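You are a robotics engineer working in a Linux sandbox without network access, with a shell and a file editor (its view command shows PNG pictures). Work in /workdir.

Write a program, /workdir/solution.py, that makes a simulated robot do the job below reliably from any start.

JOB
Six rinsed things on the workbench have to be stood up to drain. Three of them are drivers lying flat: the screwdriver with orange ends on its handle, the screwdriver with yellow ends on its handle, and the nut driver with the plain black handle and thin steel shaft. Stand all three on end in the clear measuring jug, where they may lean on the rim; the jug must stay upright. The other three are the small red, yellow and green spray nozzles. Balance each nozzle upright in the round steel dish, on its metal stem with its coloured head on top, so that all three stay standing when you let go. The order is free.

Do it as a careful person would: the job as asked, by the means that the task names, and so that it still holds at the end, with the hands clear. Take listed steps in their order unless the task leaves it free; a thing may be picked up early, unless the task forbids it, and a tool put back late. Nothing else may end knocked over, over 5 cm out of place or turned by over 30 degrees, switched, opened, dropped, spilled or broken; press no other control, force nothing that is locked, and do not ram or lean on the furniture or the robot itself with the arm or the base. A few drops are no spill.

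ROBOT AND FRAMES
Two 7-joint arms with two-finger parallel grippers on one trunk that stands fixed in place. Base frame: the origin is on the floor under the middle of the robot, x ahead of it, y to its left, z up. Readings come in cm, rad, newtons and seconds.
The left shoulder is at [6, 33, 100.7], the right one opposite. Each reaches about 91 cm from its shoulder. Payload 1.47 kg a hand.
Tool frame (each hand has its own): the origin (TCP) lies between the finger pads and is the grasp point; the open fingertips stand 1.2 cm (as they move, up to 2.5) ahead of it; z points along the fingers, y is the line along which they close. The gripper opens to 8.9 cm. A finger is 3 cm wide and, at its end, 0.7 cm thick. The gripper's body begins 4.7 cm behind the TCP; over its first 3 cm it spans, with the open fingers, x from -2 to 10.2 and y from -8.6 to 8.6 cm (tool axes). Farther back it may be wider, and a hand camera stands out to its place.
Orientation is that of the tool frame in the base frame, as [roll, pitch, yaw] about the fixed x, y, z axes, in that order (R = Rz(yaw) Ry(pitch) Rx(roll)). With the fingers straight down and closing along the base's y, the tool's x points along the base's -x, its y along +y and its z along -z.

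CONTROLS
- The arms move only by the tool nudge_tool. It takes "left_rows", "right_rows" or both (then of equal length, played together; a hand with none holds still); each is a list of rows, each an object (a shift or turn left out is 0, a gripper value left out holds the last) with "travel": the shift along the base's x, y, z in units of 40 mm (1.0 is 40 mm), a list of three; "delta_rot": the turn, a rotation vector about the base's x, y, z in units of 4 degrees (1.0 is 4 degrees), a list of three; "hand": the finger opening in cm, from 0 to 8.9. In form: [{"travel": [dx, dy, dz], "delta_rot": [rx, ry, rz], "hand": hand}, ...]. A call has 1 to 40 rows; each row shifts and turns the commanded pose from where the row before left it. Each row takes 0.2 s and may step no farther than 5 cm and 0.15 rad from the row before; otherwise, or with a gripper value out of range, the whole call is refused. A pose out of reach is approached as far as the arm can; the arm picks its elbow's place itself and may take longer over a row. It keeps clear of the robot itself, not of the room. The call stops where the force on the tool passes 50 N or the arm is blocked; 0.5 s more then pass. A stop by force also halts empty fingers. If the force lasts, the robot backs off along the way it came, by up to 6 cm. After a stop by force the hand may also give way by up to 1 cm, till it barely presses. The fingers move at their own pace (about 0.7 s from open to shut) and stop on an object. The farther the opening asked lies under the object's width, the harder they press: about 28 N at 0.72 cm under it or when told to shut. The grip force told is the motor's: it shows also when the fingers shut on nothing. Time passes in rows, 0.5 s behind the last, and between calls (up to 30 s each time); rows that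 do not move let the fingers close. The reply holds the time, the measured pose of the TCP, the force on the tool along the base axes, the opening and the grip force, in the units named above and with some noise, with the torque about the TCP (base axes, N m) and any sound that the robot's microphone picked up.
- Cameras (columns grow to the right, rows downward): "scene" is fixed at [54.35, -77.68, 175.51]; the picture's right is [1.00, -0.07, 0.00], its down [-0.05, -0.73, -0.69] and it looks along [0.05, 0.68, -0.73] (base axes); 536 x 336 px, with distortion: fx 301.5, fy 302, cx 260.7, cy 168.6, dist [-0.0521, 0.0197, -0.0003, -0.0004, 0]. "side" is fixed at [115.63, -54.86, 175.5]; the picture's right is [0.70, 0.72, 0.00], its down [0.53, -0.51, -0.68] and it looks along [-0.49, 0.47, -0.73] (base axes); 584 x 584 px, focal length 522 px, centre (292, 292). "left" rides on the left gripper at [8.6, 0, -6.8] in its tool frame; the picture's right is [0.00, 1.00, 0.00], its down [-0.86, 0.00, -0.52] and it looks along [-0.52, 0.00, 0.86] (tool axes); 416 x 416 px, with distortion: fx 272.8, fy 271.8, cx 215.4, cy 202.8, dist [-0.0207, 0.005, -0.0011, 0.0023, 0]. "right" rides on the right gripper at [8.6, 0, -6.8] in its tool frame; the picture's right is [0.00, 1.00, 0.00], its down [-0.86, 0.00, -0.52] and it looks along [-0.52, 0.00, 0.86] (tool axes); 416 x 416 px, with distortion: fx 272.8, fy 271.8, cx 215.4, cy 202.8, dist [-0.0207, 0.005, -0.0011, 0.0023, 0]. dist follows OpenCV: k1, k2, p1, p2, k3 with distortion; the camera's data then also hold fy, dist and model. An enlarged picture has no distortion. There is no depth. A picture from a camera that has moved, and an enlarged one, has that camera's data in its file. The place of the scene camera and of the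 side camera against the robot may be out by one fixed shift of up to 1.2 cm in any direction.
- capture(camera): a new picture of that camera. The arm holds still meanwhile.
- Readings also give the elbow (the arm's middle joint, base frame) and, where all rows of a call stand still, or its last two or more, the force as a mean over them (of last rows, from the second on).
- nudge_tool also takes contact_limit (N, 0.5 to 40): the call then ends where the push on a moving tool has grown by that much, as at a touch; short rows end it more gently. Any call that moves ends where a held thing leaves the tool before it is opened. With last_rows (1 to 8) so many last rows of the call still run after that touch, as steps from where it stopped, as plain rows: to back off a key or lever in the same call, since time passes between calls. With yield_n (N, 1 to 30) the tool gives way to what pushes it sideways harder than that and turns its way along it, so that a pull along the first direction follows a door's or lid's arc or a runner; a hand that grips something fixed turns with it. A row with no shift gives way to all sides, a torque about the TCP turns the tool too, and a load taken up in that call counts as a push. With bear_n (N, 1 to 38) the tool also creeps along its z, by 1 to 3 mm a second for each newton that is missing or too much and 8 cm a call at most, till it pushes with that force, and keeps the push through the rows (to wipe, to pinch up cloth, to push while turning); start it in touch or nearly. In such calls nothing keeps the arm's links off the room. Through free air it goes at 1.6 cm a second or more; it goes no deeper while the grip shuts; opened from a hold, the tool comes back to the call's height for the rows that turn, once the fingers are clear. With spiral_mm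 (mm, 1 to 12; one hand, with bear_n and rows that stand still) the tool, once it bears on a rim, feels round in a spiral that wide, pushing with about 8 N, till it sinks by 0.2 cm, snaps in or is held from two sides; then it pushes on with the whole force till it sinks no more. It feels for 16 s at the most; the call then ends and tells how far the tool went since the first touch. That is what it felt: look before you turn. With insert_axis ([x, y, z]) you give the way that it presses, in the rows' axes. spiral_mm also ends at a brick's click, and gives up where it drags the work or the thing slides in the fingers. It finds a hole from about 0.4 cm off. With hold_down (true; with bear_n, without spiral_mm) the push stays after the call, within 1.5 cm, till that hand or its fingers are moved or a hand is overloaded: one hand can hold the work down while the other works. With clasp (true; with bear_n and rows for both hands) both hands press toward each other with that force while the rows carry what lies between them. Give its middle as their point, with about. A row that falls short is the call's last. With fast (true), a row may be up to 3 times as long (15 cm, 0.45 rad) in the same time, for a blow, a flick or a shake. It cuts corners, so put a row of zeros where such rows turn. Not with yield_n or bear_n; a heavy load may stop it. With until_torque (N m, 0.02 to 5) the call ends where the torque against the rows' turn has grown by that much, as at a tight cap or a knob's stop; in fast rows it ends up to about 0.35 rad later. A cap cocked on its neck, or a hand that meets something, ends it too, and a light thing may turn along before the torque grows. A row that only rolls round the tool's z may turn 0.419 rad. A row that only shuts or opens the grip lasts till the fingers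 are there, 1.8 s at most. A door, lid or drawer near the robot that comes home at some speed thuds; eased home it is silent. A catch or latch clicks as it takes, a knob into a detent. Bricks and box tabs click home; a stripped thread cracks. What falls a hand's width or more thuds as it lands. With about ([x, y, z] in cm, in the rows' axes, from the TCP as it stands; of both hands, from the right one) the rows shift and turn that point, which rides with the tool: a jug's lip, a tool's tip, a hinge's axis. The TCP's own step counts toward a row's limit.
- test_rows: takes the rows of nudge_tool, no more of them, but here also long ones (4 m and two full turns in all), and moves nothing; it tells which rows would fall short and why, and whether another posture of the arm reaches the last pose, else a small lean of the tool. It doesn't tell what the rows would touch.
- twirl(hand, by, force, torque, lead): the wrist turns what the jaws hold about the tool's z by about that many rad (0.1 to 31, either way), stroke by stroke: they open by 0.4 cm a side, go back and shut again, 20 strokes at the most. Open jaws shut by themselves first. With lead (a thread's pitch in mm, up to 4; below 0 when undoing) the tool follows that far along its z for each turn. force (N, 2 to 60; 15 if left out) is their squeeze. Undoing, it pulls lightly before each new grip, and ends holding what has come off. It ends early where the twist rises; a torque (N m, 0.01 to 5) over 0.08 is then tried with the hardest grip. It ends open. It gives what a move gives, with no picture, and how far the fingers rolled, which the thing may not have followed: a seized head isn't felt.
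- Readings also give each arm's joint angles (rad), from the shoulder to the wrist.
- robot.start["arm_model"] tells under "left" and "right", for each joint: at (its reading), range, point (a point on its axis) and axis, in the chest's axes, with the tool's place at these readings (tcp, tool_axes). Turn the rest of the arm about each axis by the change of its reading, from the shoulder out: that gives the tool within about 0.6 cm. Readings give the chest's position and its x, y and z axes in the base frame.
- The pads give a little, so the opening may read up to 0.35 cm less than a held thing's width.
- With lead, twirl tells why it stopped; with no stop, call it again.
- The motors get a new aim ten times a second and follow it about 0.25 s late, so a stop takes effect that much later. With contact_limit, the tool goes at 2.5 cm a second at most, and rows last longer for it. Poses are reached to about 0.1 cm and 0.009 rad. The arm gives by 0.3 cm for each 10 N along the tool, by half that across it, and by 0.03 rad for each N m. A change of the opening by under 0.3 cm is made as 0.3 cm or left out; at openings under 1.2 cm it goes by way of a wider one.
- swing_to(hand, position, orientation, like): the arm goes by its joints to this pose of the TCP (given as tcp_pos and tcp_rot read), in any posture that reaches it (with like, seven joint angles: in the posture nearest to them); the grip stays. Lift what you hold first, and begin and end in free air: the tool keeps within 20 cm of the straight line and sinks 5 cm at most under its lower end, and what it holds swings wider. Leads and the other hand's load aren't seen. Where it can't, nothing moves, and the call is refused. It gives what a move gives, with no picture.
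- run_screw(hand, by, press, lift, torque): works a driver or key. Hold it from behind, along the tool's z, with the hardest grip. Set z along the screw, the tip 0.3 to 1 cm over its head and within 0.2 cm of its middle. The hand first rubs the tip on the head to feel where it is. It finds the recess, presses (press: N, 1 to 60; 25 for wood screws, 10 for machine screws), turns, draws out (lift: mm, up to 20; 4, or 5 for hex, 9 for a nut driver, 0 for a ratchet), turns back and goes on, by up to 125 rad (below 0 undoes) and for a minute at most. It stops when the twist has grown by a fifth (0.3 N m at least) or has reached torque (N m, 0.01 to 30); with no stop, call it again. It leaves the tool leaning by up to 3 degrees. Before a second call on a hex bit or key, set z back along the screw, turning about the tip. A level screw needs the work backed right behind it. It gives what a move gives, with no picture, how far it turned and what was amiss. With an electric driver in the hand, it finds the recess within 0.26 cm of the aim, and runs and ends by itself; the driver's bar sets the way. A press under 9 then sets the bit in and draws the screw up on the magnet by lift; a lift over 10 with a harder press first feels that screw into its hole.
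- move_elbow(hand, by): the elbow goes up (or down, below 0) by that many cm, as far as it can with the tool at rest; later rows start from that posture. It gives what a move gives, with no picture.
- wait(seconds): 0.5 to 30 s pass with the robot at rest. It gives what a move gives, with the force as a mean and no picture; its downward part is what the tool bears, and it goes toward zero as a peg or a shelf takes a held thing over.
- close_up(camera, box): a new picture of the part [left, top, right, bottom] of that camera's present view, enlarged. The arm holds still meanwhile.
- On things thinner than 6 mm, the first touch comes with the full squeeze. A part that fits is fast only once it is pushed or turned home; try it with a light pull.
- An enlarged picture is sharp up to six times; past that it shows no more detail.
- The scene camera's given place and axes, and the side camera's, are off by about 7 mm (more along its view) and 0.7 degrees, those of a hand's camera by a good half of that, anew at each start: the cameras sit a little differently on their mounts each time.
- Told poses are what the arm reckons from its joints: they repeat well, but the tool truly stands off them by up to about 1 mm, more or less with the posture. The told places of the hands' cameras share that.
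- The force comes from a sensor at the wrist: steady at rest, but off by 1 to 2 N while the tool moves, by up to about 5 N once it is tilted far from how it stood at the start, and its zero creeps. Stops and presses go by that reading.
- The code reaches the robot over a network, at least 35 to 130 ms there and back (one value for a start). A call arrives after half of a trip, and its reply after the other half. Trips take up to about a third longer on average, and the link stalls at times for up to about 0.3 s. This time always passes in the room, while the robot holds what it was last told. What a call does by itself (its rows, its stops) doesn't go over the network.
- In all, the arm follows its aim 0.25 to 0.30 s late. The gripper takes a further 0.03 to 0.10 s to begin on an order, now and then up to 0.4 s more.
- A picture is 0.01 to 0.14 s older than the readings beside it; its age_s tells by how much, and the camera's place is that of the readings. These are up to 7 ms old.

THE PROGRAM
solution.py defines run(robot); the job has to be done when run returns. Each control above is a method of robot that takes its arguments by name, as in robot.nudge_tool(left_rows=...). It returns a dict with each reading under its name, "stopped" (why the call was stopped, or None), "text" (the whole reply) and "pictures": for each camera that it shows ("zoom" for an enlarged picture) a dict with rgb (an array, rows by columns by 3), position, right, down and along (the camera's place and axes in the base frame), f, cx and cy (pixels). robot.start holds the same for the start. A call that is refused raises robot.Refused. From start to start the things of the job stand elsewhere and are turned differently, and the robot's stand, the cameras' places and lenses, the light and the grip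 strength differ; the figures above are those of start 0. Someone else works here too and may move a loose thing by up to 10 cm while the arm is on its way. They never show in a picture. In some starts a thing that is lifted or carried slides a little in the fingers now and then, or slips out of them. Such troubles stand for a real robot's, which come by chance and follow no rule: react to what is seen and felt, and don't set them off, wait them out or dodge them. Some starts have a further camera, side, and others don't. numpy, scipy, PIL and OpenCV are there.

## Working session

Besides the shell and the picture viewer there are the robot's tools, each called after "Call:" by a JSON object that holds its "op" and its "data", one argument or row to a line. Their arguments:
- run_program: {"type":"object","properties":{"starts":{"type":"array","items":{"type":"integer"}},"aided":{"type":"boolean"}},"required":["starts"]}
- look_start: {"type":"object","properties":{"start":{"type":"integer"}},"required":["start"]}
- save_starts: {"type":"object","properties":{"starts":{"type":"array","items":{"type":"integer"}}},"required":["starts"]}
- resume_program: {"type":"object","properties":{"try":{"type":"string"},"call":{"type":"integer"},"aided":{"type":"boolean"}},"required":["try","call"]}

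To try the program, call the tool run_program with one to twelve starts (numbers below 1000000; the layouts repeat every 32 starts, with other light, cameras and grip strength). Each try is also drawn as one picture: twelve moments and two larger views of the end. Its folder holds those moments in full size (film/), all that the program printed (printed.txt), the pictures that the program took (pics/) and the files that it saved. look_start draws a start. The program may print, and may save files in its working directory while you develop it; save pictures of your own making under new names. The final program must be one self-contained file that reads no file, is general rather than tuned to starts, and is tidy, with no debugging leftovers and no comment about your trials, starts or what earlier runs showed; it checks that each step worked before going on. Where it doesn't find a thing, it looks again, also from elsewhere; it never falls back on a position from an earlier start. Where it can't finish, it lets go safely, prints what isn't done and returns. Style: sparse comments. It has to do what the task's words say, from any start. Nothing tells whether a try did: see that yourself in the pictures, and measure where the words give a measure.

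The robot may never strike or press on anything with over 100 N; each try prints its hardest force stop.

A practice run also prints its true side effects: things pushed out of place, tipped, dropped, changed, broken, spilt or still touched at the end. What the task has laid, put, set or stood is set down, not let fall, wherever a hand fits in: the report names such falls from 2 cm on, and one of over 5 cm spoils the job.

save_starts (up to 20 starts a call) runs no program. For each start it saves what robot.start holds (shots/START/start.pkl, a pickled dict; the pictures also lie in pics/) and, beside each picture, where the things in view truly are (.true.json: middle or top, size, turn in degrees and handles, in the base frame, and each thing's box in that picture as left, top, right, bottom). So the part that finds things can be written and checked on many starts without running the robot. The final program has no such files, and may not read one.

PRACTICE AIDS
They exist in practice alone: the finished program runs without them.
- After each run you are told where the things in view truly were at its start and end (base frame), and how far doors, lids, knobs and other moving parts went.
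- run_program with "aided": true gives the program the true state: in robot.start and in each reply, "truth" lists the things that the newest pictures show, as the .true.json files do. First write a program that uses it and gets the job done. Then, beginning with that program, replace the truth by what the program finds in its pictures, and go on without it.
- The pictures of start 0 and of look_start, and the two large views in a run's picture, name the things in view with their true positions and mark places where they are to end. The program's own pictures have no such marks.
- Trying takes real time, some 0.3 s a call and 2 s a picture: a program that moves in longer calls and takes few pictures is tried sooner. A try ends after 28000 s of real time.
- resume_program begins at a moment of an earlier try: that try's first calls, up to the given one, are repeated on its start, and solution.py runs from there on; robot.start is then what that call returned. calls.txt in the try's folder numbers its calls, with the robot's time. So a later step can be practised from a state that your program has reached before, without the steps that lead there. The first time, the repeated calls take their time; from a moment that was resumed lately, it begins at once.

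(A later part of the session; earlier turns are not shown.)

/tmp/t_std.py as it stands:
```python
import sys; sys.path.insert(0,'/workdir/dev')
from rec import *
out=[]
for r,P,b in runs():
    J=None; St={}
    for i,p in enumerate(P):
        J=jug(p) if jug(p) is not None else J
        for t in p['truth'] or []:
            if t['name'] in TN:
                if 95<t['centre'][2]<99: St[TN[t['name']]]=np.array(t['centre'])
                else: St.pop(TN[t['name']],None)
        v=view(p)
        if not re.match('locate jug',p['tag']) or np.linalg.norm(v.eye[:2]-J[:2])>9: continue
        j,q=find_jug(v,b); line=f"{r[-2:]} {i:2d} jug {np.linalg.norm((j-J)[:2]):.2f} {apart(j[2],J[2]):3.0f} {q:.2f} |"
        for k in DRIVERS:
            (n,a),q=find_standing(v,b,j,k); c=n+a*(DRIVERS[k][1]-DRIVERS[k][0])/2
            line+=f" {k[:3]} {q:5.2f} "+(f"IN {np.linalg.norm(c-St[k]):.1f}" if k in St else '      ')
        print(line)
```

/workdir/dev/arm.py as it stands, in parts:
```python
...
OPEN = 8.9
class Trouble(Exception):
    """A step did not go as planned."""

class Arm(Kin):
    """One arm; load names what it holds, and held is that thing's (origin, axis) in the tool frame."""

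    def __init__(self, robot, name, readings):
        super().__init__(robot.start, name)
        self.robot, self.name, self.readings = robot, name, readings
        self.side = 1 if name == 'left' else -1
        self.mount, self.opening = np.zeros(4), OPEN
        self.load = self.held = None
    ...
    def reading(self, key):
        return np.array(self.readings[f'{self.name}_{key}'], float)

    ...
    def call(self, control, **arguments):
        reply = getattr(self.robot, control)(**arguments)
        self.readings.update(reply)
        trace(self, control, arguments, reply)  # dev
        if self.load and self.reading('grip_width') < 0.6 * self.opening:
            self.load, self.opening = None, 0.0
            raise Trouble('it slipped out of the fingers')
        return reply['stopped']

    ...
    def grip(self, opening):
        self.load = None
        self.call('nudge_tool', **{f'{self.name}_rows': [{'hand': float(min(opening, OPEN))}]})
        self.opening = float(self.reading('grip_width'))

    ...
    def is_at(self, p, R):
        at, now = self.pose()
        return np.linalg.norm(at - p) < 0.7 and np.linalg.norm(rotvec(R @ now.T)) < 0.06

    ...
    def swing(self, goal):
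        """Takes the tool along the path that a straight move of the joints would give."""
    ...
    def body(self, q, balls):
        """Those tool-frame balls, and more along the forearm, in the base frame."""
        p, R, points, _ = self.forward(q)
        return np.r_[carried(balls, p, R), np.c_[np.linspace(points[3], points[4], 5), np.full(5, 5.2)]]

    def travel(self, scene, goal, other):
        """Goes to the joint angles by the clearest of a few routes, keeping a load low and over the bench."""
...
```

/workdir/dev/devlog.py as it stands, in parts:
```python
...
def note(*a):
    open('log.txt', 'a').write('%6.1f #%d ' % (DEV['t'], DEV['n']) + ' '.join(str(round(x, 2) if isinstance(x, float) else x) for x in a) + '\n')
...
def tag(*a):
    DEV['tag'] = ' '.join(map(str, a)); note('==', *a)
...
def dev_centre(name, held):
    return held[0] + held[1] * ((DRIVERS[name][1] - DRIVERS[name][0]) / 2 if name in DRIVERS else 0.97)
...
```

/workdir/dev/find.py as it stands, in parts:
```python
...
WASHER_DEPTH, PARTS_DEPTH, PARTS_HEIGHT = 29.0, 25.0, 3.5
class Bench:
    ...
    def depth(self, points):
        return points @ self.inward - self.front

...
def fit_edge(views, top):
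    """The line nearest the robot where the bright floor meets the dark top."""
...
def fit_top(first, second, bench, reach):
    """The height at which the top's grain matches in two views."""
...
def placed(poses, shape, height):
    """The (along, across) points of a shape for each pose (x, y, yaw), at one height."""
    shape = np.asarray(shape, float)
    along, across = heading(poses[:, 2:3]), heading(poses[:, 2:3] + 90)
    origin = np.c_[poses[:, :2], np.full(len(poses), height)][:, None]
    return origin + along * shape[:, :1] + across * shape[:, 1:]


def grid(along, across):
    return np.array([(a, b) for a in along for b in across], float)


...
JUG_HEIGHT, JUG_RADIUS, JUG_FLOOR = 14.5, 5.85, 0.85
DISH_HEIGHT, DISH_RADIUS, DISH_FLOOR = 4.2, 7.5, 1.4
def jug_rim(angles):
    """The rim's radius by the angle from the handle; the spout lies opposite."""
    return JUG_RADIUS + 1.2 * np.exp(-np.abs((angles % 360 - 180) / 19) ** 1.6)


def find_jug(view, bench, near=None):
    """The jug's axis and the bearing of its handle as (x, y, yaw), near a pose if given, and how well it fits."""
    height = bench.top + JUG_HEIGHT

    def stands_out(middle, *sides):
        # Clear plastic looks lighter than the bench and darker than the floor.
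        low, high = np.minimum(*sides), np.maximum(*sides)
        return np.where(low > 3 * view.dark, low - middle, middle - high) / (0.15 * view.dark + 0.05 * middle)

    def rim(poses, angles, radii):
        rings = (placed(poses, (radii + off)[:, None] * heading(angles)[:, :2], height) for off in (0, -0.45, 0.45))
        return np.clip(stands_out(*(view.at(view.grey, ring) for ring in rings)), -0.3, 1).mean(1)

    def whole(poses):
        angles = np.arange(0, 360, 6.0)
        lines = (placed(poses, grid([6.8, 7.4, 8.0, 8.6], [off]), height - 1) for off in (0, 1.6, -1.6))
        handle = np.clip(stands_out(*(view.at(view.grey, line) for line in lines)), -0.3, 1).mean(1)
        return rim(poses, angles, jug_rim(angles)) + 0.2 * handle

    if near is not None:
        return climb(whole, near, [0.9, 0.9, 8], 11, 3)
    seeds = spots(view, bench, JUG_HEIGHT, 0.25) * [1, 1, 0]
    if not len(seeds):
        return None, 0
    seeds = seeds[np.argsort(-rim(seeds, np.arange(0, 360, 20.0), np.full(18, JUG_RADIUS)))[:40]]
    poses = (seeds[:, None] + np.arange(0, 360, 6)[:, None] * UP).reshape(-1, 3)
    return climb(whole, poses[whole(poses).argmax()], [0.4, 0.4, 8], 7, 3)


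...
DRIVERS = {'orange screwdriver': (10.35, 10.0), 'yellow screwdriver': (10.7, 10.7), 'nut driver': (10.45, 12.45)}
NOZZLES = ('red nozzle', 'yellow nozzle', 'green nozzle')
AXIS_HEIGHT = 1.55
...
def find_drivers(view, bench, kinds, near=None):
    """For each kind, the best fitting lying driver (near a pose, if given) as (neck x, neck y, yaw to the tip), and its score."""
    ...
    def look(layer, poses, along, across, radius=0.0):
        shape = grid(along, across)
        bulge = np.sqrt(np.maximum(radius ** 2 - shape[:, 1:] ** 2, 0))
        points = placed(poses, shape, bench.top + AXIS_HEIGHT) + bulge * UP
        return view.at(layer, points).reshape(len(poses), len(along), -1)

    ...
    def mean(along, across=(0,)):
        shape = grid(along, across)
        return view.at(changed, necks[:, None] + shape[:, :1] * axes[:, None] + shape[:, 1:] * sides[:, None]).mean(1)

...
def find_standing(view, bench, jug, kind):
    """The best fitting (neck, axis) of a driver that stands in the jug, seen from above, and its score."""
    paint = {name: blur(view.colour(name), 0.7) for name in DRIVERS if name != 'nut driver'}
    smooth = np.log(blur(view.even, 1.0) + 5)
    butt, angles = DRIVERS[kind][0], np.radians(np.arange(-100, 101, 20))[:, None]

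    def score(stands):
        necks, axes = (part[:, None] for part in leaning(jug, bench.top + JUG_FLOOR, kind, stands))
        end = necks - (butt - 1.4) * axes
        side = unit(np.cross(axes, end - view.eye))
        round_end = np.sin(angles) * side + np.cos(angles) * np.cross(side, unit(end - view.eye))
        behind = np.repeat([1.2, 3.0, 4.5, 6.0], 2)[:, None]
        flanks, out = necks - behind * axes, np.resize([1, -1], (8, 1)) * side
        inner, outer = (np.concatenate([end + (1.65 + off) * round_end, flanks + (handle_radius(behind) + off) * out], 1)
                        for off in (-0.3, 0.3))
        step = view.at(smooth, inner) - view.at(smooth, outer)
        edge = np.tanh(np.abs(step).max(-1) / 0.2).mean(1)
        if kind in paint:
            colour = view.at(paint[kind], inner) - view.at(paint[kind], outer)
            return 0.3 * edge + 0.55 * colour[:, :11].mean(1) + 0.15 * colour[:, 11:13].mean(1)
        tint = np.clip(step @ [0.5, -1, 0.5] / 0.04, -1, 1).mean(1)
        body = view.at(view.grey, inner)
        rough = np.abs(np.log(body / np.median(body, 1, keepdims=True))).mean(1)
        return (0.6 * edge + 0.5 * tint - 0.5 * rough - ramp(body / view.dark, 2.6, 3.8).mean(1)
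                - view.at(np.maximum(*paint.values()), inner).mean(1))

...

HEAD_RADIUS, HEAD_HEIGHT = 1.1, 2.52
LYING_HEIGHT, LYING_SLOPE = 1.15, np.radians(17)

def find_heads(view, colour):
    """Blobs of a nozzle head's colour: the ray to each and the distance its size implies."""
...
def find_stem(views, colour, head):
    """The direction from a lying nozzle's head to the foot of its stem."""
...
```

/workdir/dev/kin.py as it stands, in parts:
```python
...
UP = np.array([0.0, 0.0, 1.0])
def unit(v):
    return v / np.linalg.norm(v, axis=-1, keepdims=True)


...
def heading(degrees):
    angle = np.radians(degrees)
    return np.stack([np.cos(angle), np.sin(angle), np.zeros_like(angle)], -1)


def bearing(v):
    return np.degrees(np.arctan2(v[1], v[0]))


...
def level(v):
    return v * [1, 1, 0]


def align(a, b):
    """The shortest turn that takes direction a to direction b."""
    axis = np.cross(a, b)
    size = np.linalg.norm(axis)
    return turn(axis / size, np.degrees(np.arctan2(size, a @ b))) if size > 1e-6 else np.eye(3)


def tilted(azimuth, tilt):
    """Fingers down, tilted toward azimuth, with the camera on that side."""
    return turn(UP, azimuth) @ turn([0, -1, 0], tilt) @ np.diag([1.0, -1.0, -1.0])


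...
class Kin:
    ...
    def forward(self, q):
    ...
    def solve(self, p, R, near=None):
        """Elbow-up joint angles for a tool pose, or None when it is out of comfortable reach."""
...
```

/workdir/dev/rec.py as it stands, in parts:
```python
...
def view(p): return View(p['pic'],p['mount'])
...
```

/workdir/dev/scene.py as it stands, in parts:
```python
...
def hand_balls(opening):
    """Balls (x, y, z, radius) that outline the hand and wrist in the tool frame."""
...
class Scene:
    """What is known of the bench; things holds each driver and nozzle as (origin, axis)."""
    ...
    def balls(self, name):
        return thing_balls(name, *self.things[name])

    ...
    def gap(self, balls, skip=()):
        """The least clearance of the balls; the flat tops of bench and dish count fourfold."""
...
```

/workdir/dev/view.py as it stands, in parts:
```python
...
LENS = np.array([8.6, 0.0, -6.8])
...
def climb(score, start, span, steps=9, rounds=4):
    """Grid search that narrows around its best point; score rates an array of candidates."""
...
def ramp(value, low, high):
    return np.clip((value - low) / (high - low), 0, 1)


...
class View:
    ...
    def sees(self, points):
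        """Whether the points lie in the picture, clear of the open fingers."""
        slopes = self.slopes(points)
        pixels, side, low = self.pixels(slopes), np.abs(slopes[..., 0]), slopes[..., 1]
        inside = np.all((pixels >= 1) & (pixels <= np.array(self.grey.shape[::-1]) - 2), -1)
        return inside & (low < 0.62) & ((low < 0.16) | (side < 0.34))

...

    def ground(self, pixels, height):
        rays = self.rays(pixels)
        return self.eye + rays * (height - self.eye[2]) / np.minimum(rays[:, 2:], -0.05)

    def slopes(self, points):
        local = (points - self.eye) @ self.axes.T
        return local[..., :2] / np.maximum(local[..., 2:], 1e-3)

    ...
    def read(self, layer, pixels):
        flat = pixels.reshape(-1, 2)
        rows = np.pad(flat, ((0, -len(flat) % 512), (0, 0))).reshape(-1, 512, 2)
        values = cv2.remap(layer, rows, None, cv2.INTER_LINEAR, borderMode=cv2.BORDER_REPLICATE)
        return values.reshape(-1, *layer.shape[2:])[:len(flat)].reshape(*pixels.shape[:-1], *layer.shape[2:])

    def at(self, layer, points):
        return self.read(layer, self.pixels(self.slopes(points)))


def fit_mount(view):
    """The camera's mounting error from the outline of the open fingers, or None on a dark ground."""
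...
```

View /tmp/m.png

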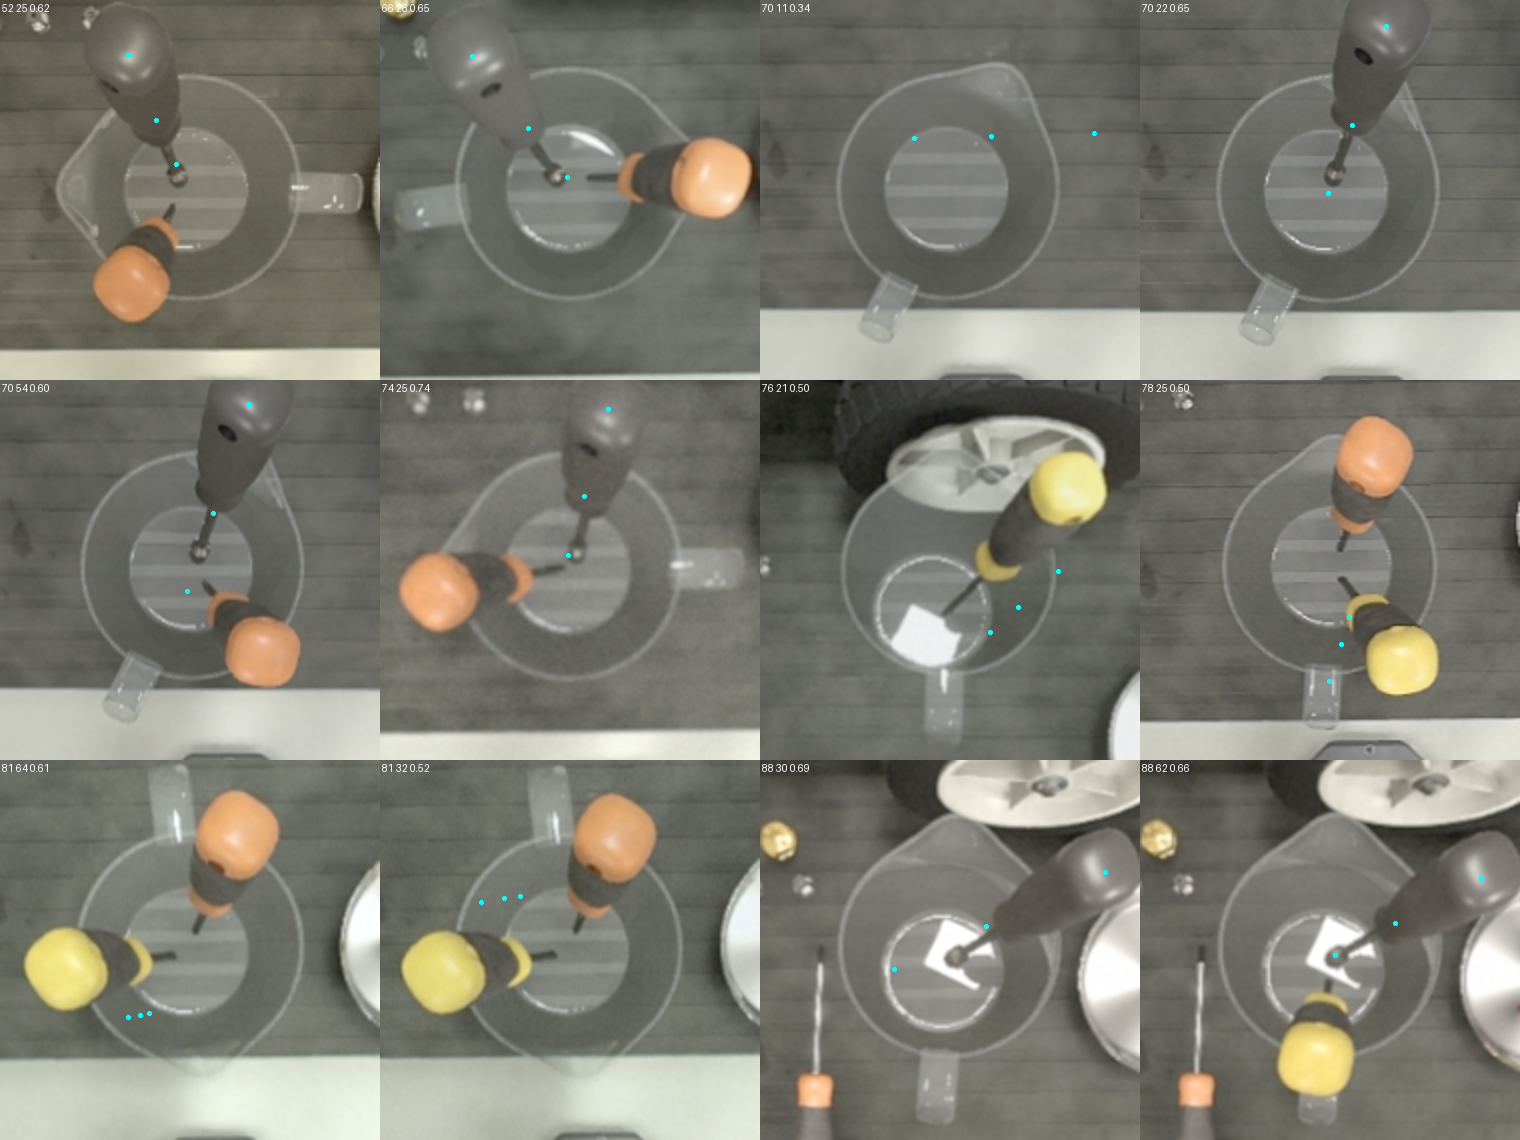

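```bash
cd /workdir/dev; python - <<'E'
s=open('find.py').read()
old=s[s.index("        lines = (placed(poses, grid([6.8"):s.index("    if near is not None:\n        return climb(whole")]
new='''        inner, outer = (view.at(view.grey, placed(poses, grid([7.2, 7.7, 8.2, 8.7], [-off, off]), height - 1)) + 5
                        for off in (0.6, 1.45))
        edges = np.abs(np.log(inner / outer)).reshape(len(poses), -1, 2).min(2)
        return rim(poses, angles, jug_rim(angles)) + 0.2 * np.tanh(edges / 0.2).mean(1)

'''
s=s.replace(old,new)
s=s.replace('''        if kind in paint:
            colour = view.at(paint[kind], inner) - view.at(paint[kind], outer)
            return 0.3 * edge + 0.55 * colour[:, :11].mean(1) + 0.15 * colour[:, 11:13].mean(1)
''','''        left, middle, right = (view.at(view.grey, necks + np.linspace(tip - 6, tip - 1.2, 7)[:, None] * axes + off * side) + 5
                               for off in (-0.75, 0, 0.75))
        shaft = np.tanh(np.log(np.minimum(left, right) / middle).clip(0) / 0.25).mean(1)
        if kind in paint:
            colour = view.at(paint[kind], inner) - view.at(paint[kind], outer)
            return 0.25 * edge + 0.1 * shaft + 0.55 * colour[:, :11].mean(1) + 0.15 * colour[:, 11:13].mean(1)
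''')
s=s.replace("return (0.6 * edge + 0.5 * tint - 0.5 * rough","return (0.5 * edge + 0.3 * shaft + 0.5 * tint - 0.5 * rough")
s=s.replace("butt, angles = DRIVERS[kind][0], np.radians","(butt, tip), angles = DRIVERS[kind], np.radians")
open('find.py','w').write(s)
E
time python /tmp/t_std.py
```

```text
52  9 jug 0.02   1 1.20 | ora  0.41        yel  0.20        nut  0.42       
52 18 jug 0.06   1 1.04 | ora  0.44        yel  0.32        nut  0.82 IN 0.6
52 25 jug 0.10   1 0.92 | ora  0.89 IN 0.6 yel  0.32        nut  0.84 IN 0.6
66 11 jug 0.09   1 1.20 | ora  0.19        yel  0.18        nut  0.41       
66 18 jug 0.17   0 1.12 | ora  0.23        yel  0.24        nut  0.88 IN 0.4
66 21 jug 0.14   0 1.12 | ora  0.23        yel  0.24        nut  0.90 IN 0.4
66 28 jug 0.16   1 0.99 | ora  0.90 IN 1.4 yel  0.31        nut  0.90 IN 0.4
70 11 jug 0.10   2 1.12 | ora  0.18        yel  0.19        nut  0.33       
70 18 jug 0.10   1 1.02 | ora  0.33        yel  0.31        nut  0.90 IN 0.9
70 22 jug 0.15   2 0.99 | ora  0.32        yel  0.32        nut  0.87 IN 0.8
70 26 jug 0.10   1 0.99 | ora  0.33        yel  0.31        nut  0.86 IN 0.9
70 54 jug 0.08   1 0.86 | ora  0.85 IN 0.4 yel  0.32        nut  0.91 IN 1.0
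74 11 jug 0.22   0 1.17 | ora  0.43        yel  0.20        nut  0.46       
74 18 jug 0.25   0 1.04 | ora  0.44        yel  0.32        nut  0.87 IN 0.7
74 25 jug 0.24   1 0.94 | ora  0.89 IN 1.5 yel  0.32        nut  0.89 IN 0.4
74 29 jug 0.19   2 0.94 | ora  0.88 IN 1.6 yel  0.32        nut  0.93 IN 0.7
76 11 jug 0.20   2 0.79 | ora  0.28        yel  0.28        nut  0.36       
76 14 jug 0.16   1 1.03 | ora  0.24        yel  0.27        nut  0.53       
76 21 jug 0.26   1 0.69 | ora  0.34        yel  0.88 IN 1.1 nut  0.48       
76 28 jug 0.16 163 0.53 | ora  0.84 IN 0.6 yel  0.87 IN 0.9 nut  0.48       
76 34 jug 0.30   1 0.76 | ora  0.91 IN 1.5 yel  0.89 IN 0.4 nut  0.58       
78 11 jug 0.09   0 1.14 | ora  0.16        yel  0.17        nut  0.37       
78 18 jug 0.26   2 1.03 | ora  0.93 IN 2.0 yel  0.27        nut  0.47       
78 25 jug 0.19   1 0.90 | ora  0.84 IN 1.5 yel  0.86 IN 0.6 nut  0.57       
81 11 jug 0.23   2 0.98 | ora  0.21        yel  0.22        nut  0.40       
81 18 jug 0.21   2 0.84 | ora  0.87 IN 0.7 yel  0.29        nut  0.34       
81 22 jug 0.20   2 0.85 | ora  0.87 IN 0.7 yel  0.30        nut  0.40       
81 29 jug 0.25   1 0.73 | ora  0.86 IN 0.7 yel  0.90 IN 0.6 nut  0.48       
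81 32 jug 0.22   0 0.71 | ora  0.86 IN 0.7 yel  0.87 IN 0.4 nut  0.50       
81 64 jug 0.17   2 0.74 | ora  0.89 IN 0.6 yel  0.88 IN 0.4 nut  0.46       
81 68 jug 0.22   2 0.72 | ora  0.86 IN 0.7 yel  0.89 IN 0.5 nut  0.51       
86 11 jug 0.09   0 0.90 | ora  0.18        yel  0.20        nut  0.39       
86 18 jug 0.10   0 0.80 | ora  0.87 IN 0.5 yel  0.29        nut  0.41       
86 22 jug 0.10   0 0.81 | ora  0.86 IN 0.6 yel  0.28        nut  0.43       
86 39 jug 0.11   0 0.80 | ora  0.87 IN 0.5 yel  0.29        nut  0.46       
86 69 jug 0.19   1 0.67 | ora  0.90 IN 0.5 yel  0.84 IN 0.4 nut  0.47       
86 72 jug 0.21   1 0.66 | ora  0.90 IN 0.5 yel  0.83 IN 0.4 nut  0.49       
88 11 jug 0.25   2 1.09 | ora  0.24        yel  0.23        nut  0.49       
88 15 jug 0.17   1 1.09 | ora  0.23        yel  0.22        nut  0.41       
88 19 jug 0.19   0 1.09 | ora  0.22        yel  0.25        nut  0.44       
88 23 jug 0.22   2 1.10 | ora  0.25        yel  0.23        nut  0.45       
88 30 jug 0.23   1 0.92 | ora  0.32        yel  0.34        nut  0.88 IN 0.5
88 62 jug 0.31   0 0.83 | ora  0.34        yel  0.91 IN 0.7 nut  0.85 IN 0.4
real	1m22.283s
user	1m18.729s
sys	0m6.651s
```

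```bash
cd /workdir/dev; cp survey.py /tmp/survey_v2.py; cp job.py /tmp/job_v2.py
cat > survey.py <<'E'
from plan import *
# ---
FIRST_GUESS_TOP = 86.0
SURE = {'orange screwdriver': 0.6, 'yellow screwdriver': 0.6, 'nut driver': 0.85, 'jug': 0.6, 'dish': 0.5}
VESSELS = {'jug': (find_jug, JUG_HEIGHT, DRIVERS), 'dish': (find_dish, DISH_FLOOR, NOZZLES)}
EVERYTHING = (*VESSELS, *DRIVERS, *NOZZLES)
NEAR_SWEEP = [(11, across) for across in (0, 25, 50, -25, -50)], 46
WIDE_SWEEP = [(16, across) for across in (12, 37, 62, 80, -12, -37, -62, -80)], 36


def crossing(sights):
    """The point nearest to several (eye, ray) sights, and how far they miss it."""
    across = [np.eye(3) - np.outer(ray, ray) for _, ray in sights]
    point = np.linalg.solve(sum(across), sum(a @ eye for a, (eye, _) in zip(across, sights)))
    return point, max(np.linalg.norm(a @ (point - eye)) for a, (eye, _) in zip(across, sights))


class Survey:
    """Finds things with the hand cameras; hints holds where each was last seen, done what has been stood up."""

    def __init__(self, robot):
        readings = dict(robot.start)
        self.arms = [Arm(robot, name, readings) for name in ('left', 'right')]
        self.scene, self.hints, self.done = None, {}, set()

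    def other(self, arm):
        return self.arms[arm is self.arms[0]]

    def by_reach(self, point):
        return sorted(self.arms, key=lambda arm: distance(point, arm.shoulder))

    def go(self, arm, q):
        if np.abs(arm.reading('joint angles') - q).max() > 0.01:
            arm.travel(self.scene, q, self.other(arm))

    def park(self, arm):
        if not arm.is_at(*arm.forward(arm.home)[:2]):
            self.go(arm, arm.home)

    def look_around(self, arm, enough):
        """Takes pictures from above the robot's own place till enough(pictures) gives something."""
        views, found = [], None
        for spot in (None, (30, 24, -30, 35), (20, 50, 70, 45), (25, 35, 0, 20)):
            if found is None:
                x, y, azimuth, tilt = spot or np.zeros(4)
                arm.swing(arm.solve(np.array([x, y * arm.side, 128.0]), tilted(azimuth * arm.side, tilt)) if spot else arm.home)
                views.append(arm.look())
                found = enough(views)
        if len(views) > 1:
            arm.swing(arm.home)
        return found

    def find_bench(self):
        views = []
        for arm in self.arms:
            arm.grip(OPEN)
            mount = self.look_around(arm, lambda seen: fit_mount(seen[-1]))
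            arm.mount = arm.mount if mount is None else mount
            note('mount', mount)  # dev
            views.append(arm.look())
        bench = fit_edge(views, FIRST_GUESS_TOP)
        for arm in self.arms:
            bench = bench or self.look_around(arm, lambda seen: fit_edge(seen, FIRST_GUESS_TOP))
        if bench is None:
            raise Trouble('the bench was not found')
        return bench, views

    def prepare(self):
        tag('prepare')  # dev
        bench, first = self.find_bench()
        scene = self.scene = Scene(bench)
        views = self.sweep(*NEAR_SWEEP)
        pairs = [(a, b) for a, b in itertools.combinations(views, 2) if a.mount is b.mount and 12 < distance(a.eye, b.eye) < 36]
        top, quality = max(filter(None, (fit_top(a, b, bench, 4) for a, b in pairs)), key=lambda fit: fit[1], default=(0, 0))
        note('top', top, quality)  # dev
        if quality > 0.2:
            scene.bench = fit_edge(first + views, top) or bench
        self.record(views, NOZZLES)
        # A standing nozzle, seen from two sides, tells the top's height more exactly than the grain does.
        for name in NOZZLES:
            heads = self.sight_heads(self.hints[name], NOZZLES)[0] if name in self.hints else {}
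            tops = [head[2] - HEAD_HEIGHT for head in heads.values() if -0.9 < head[2] - HEAD_HEIGHT - scene.bench.top < 1.3]
            if tops:
                scene.bench = fit_edge(first + views, np.median(tops) + 0.1) or scene.bench
                break
        note('bench', scene.bench.top, scene.bench.front, bearing(scene.bench.inward))  # dev
        self.record(views)

    def look_down(self, point, height, aside=0.0, arms=None):
        """A picture of the point from that far above it, or from as near to there as an arm gets."""
        bench = self.scene.bench
        for back, arm in itertools.product(range(0, 25, 4), arms or self.by_reach(point)):
            out = unit(level(point - arm.shoulder))
            eye = point + height * UP + aside * bench.across - back * out
            for azimuth in (bearing(bench.inward), bearing(out)):
                R = tilted(azimuth, 20 + np.degrees(np.arctan2((point - eye) @ heading(azimuth), height)))
                q = arm.solve(eye - R @ LENS, R)
                if q is not None and self.scene.gap(arm.body(q, hand_balls(OPEN))) > 1.5:
                    self.park(self.other(arm))
                    self.go(arm, q)
                    if arm.opening < OPEN - 0.3:
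                        arm.grip(OPEN)
                    return arm.look()
        return None

    def sweep(self, stations, height):
        points = [self.scene.bench.point(*station) for station in stations]
        views = [self.look_down(point, height, arms=self.by_reach(point)[:1]) for point in points]
        return [view for view in views if view is not None]

    def sight_vessel(self, view, name):
        """The vessel's pose and its score; one that still fits where it was counts for more."""
        find, known = VESSELS[name][0], getattr(self.scene, name)
        pose, quality = find(view, self.scene.bench)
        if known is not None and view.sees(self.hints.get(name, view.eye)):
            same, fit = find(view, self.scene.bench, known)
            if fit > 0.75 * quality:
                return same, 1.5 * fit
        return pose, quality

    def record(self, views, names=EVERYTHING, sought=None):
        """Enters the sought thing, and what is new or has moved, into the scene; returns the names of what is surely seen."""
        scene, bench, best = self.scene, self.scene.bench, {}
        names = [name for name in names if name not in self.done]
        for view in views:
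            found = find_drivers(view, bench, [name for name in names if name in DRIVERS])
            found.update({name: self.sight_vessel(view, name) for name in VESSELS if name in names})
            for name, (pose, quality) in found.items():
                if pose is not None and quality > best.get(name, (None, 0))[1]:
                    best[name] = pose, quality
        note('saw', {name[:3]: (pose.round(1).tolist(), round(float(q), 2)) for name, (pose, q) in best.items()})  # dev
        sure = {name for name, (_, quality) in best.items() if quality > SURE[name]}
        for name, (pose, quality) in best.items():
            place = np.r_[pose[:2], bench.top + (VESSELS[name][1] if name in VESSELS else AXIS_HEIGHT)]
            if name in sure and name in DRIVERS:
                scene.things[name] = place, heading(pose[2])
            elif name in sure:
                self.move_vessel(name, pose, name == sought)
            if name in sure or quality > 0.75 * SURE[name] and name not in self.hints:
                self.hints[name] = place
        for name in NOZZLES:
            heads = [head for view in views if name in names for head in self.heads(view, name)]
            if heads:
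                place = min(heads, key=lambda head: head[0])[1]
                if name not in scene.things or distance(place, scene.things[name][0]) > 1.5:
                    self.hints[name] = place
                    scene.things[name] = place, -UP
                    note('saw', name, place, len(heads))  # dev
        return sure

    def move_vessel(self, name, pose, exact):
        """Enters the place of the jug or the dish; what stands in it goes along."""
        scene, before = self.scene, getattr(self.scene, name)
        moved = before is not None and distance(pose, before) > 1.0
        if exact or moved or before is None:
            setattr(scene, name, pose)
        for thing in self.done.intersection(VESSELS[name][2]) if moved else ():
            self.hints[thing] = scene.things[thing][0] + np.r_[pose[:2] - before[:2], 0]
            scene.things[thing] = self.hints[thing], scene.things[thing][1]

    def heads(self, view, name):
        """The places of blobs that could be this nozzle, as (doubt, place, ray)."""
        scene, heads = self.scene, []
        for ray, implied in find_heads(view, name):
            place = view.eye + ray * (scene.bench.top + HEAD_HEIGHT - view.eye[2]) / min(ray[2], -0.1)
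            if scene.ground(place + ray * DISH_FLOOR / ray[2]) > scene.bench.top:
                place = place + ray * DISH_FLOOR / ray[2]
            size = implied / np.linalg.norm(place - view.eye)
            if name == 'yellow nozzle' and 'yellow screwdriver' in scene.things:
                handle = scene.balls('yellow screwdriver')[:7, :3]
                if np.linalg.norm(np.cross(handle - view.eye, ray), axis=1).min() < 1.8:
                    continue
            if 0.74 < size < 1.45 and -2 < scene.bench.depth(place) < WASHER_DEPTH + 1:
                heads.append((abs(size - 0.95) + 0.3 * (1 + ray[2]) + ramp(scene.bench.depth(place), 23, 26), place, ray))
        return heads

    def nearby(self, point):
        return [name for name in EVERYTHING if name not in self.hints or distance(self.hints[name], point) < 32]

    def locate(self, name):
        """Measures a thing from above, searching the bench if it isn't where it was last seen."""
        tag('locate', name)  # dev
        for sweep in (None, NEAR_SWEEP, WIDE_SWEEP):
            if sweep:
                self.hints.pop(name, None)
                self.scene.things.pop(name, None)
                self.record(self.sweep(*sweep))
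            for _ in range(3):
                if name not in self.hints:
                    break
                hint = self.hints[name]
                if name in self.measure_nozzles(hint, [name]) if name in NOZZLES else self.measure(name, hint):
                    return
                if distance(self.hints[name], hint) < 1:
                    break
        raise Lost(f'the {name} was not found')

    def measure(self, name, hint):
        view = self.look_down(hint, 30 if name == 'jug' else 37)
        if view is None or name not in self.record([view], self.nearby(hint), name) or distance(self.hints[name], hint) > 5:
            return False
        if name == 'jug':
            self.count_standing(view)
        return True

    def count_standing(self, view):
        """Enters which drivers stand in the jug."""
        scene = self.scene
        for name in DRIVERS:
            stand, quality = find_standing(view, scene.bench, scene.jug, name)
            known, butt = scene.things.get(name), DRIVERS[name][0]
            expected = name in self.done and distance(stand[0] - butt * stand[1], known[0] - butt * known[1]) < 2
            note('stands', name, dev_centre(name, stand), quality, expected)  # dev
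            if quality > (0.55 if expected else 0.7):
                self.done.add(name)
                scene.things[name] = known if expected else stand
                self.hints[name] = scene.things[name][0]
            else:
                self.done.discard(name)

    def sight_heads(self, point, names):
        """The heads of nozzles near the point, measured from two sides, and the two pictures."""
        scene, arm, heads = self.scene, self.by_reach(point)[0], {}
        views = [self.look_down(point, 26, aside * arm.side, [arm]) for aside in (-7, 7)]
        if None in views:
            return heads, views
        self.record(views[1:], [name for name in self.nearby(point) if name not in DRIVERS])
        for name in names:
            options = []
            for first, second in itertools.product(*(self.heads(view, name) for view in views)):
                head, miss = crossing([(views[0].eye, first[2]), (views[1].eye, second[2])])
                note('head', name, head, miss)  # dev
                if miss < 0.3 and 0.1 < head[2] - scene.ground(head) < 3.8 and distance(head, point) < 9:
                    options.append((first[0] + second[0], head))
            if options:
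                heads[name] = min(options, key=lambda option: option[0])[1]
        return heads, views

    def measure_nozzles(self, point, names):
        """Enters the nozzles near the point into the scene; returns the names of those it could measure."""
        scene, (heads, views) = self.scene, self.sight_heads(point, names)
        self.done.difference_update(names)
        for name, head in heads.items():
            ground = scene.ground(head)
            height = min(HEAD_HEIGHT, LYING_HEIGHT, UPTURNED_HEIGHT, key=lambda height: abs(head[2] - ground - height))
            axis = find_stem(views, name, head) if height == LYING_HEIGHT else UP * np.sign(LYING_HEIGHT - height)
            self.hints[name] = np.r_[head[:2], ground + height]
            scene.things[name] = self.hints[name], axis
            note('nozzle', name, head[2] - ground, axis)  # dev
            if height == HEAD_HEIGHT and ground > scene.bench.top:
                self.done.add(name)
        return list(heads)

    def inspect(self, vessel):
        """Measures the jug or the dish, and what stands in it."""
        self.locate(vessel)
        if vessel == 'dish' and self.done.intersection(NOZZLES):
            tag('inspect dish')  # dev
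            self.measure_nozzles(self.hints['dish'] + HEAD_HEIGHT * UP, self.done.intersection(NOZZLES))
E
python - <<'E'
s=open('kin.py').read()
s=s.replace('''def align(a, b):''','''def distance(a, b):
    """How far apart two places are, seen from above."""
    return np.linalg.norm(a[:2] - b[:2])


def align(a, b):''')
open('kin.py','w').write(s)
s=open('find.py').read()
s=s.replace("HEAD_RADIUS, HEAD_HEIGHT = 1.1, 2.52\nLYING_HEIGHT, LYING_SLOPE = 1.15, np.radians(17)","# The height of a nozzle head's middle when the nozzle stands, lies, or rests on its head.\nHEAD_HEIGHT, LYING_HEIGHT, UPTURNED_HEIGHT = 2.52, 1.15, 0.5\nHEAD_RADIUS, LYING_SLOPE = 1.1, np.radians(17)")
open('find.py','w').write(s)
s=open('arm.py').read()
s=s.replace('''class Arm(Kin):''','''class Lost(Trouble):
    """A thing was not found anywhere."""


class Arm(Kin):''')
s=s.replace("""        if self.load and self.reading('grip_width') < 0.6 * self.opening:""","""        if self.load and self.reading('grip_width') < 0.35:""")
open('arm.py','w').write(s)
s=open('view.py').read()
s=s[:s.index("    def ground(self, pixels")]+s[s.index("    def slopes(self"):]
open('view.py','w').write(s)
E
grep -n "distance" plan.py find.py arm.py scene.py view.py
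```

```text
plan.py:81:    """Grips across a lying thing from options (cost, distance behind its origin, pitch toward its foot, roll, camera side)."""
plan.py:164:    for distance, swerve, way in sorted(options, key=lambda option: option[0] / 10 + abs(option[1]) / 20):
plan.py:166:        facing = tilted(azimuth, 121 - np.degrees(np.arctan2(20, distance)))
plan.py:167:        eye = np.r_[scene.jug[:2], scene.bench.top + 44] - distance * heading(azimuth)
find.py:8:    """The top's height and its front edge: inward is the edge's normal, front its distance."""
find.py:317:    """Blobs of a nozzle head's colour: the ray to each and the distance its size implies."""
```

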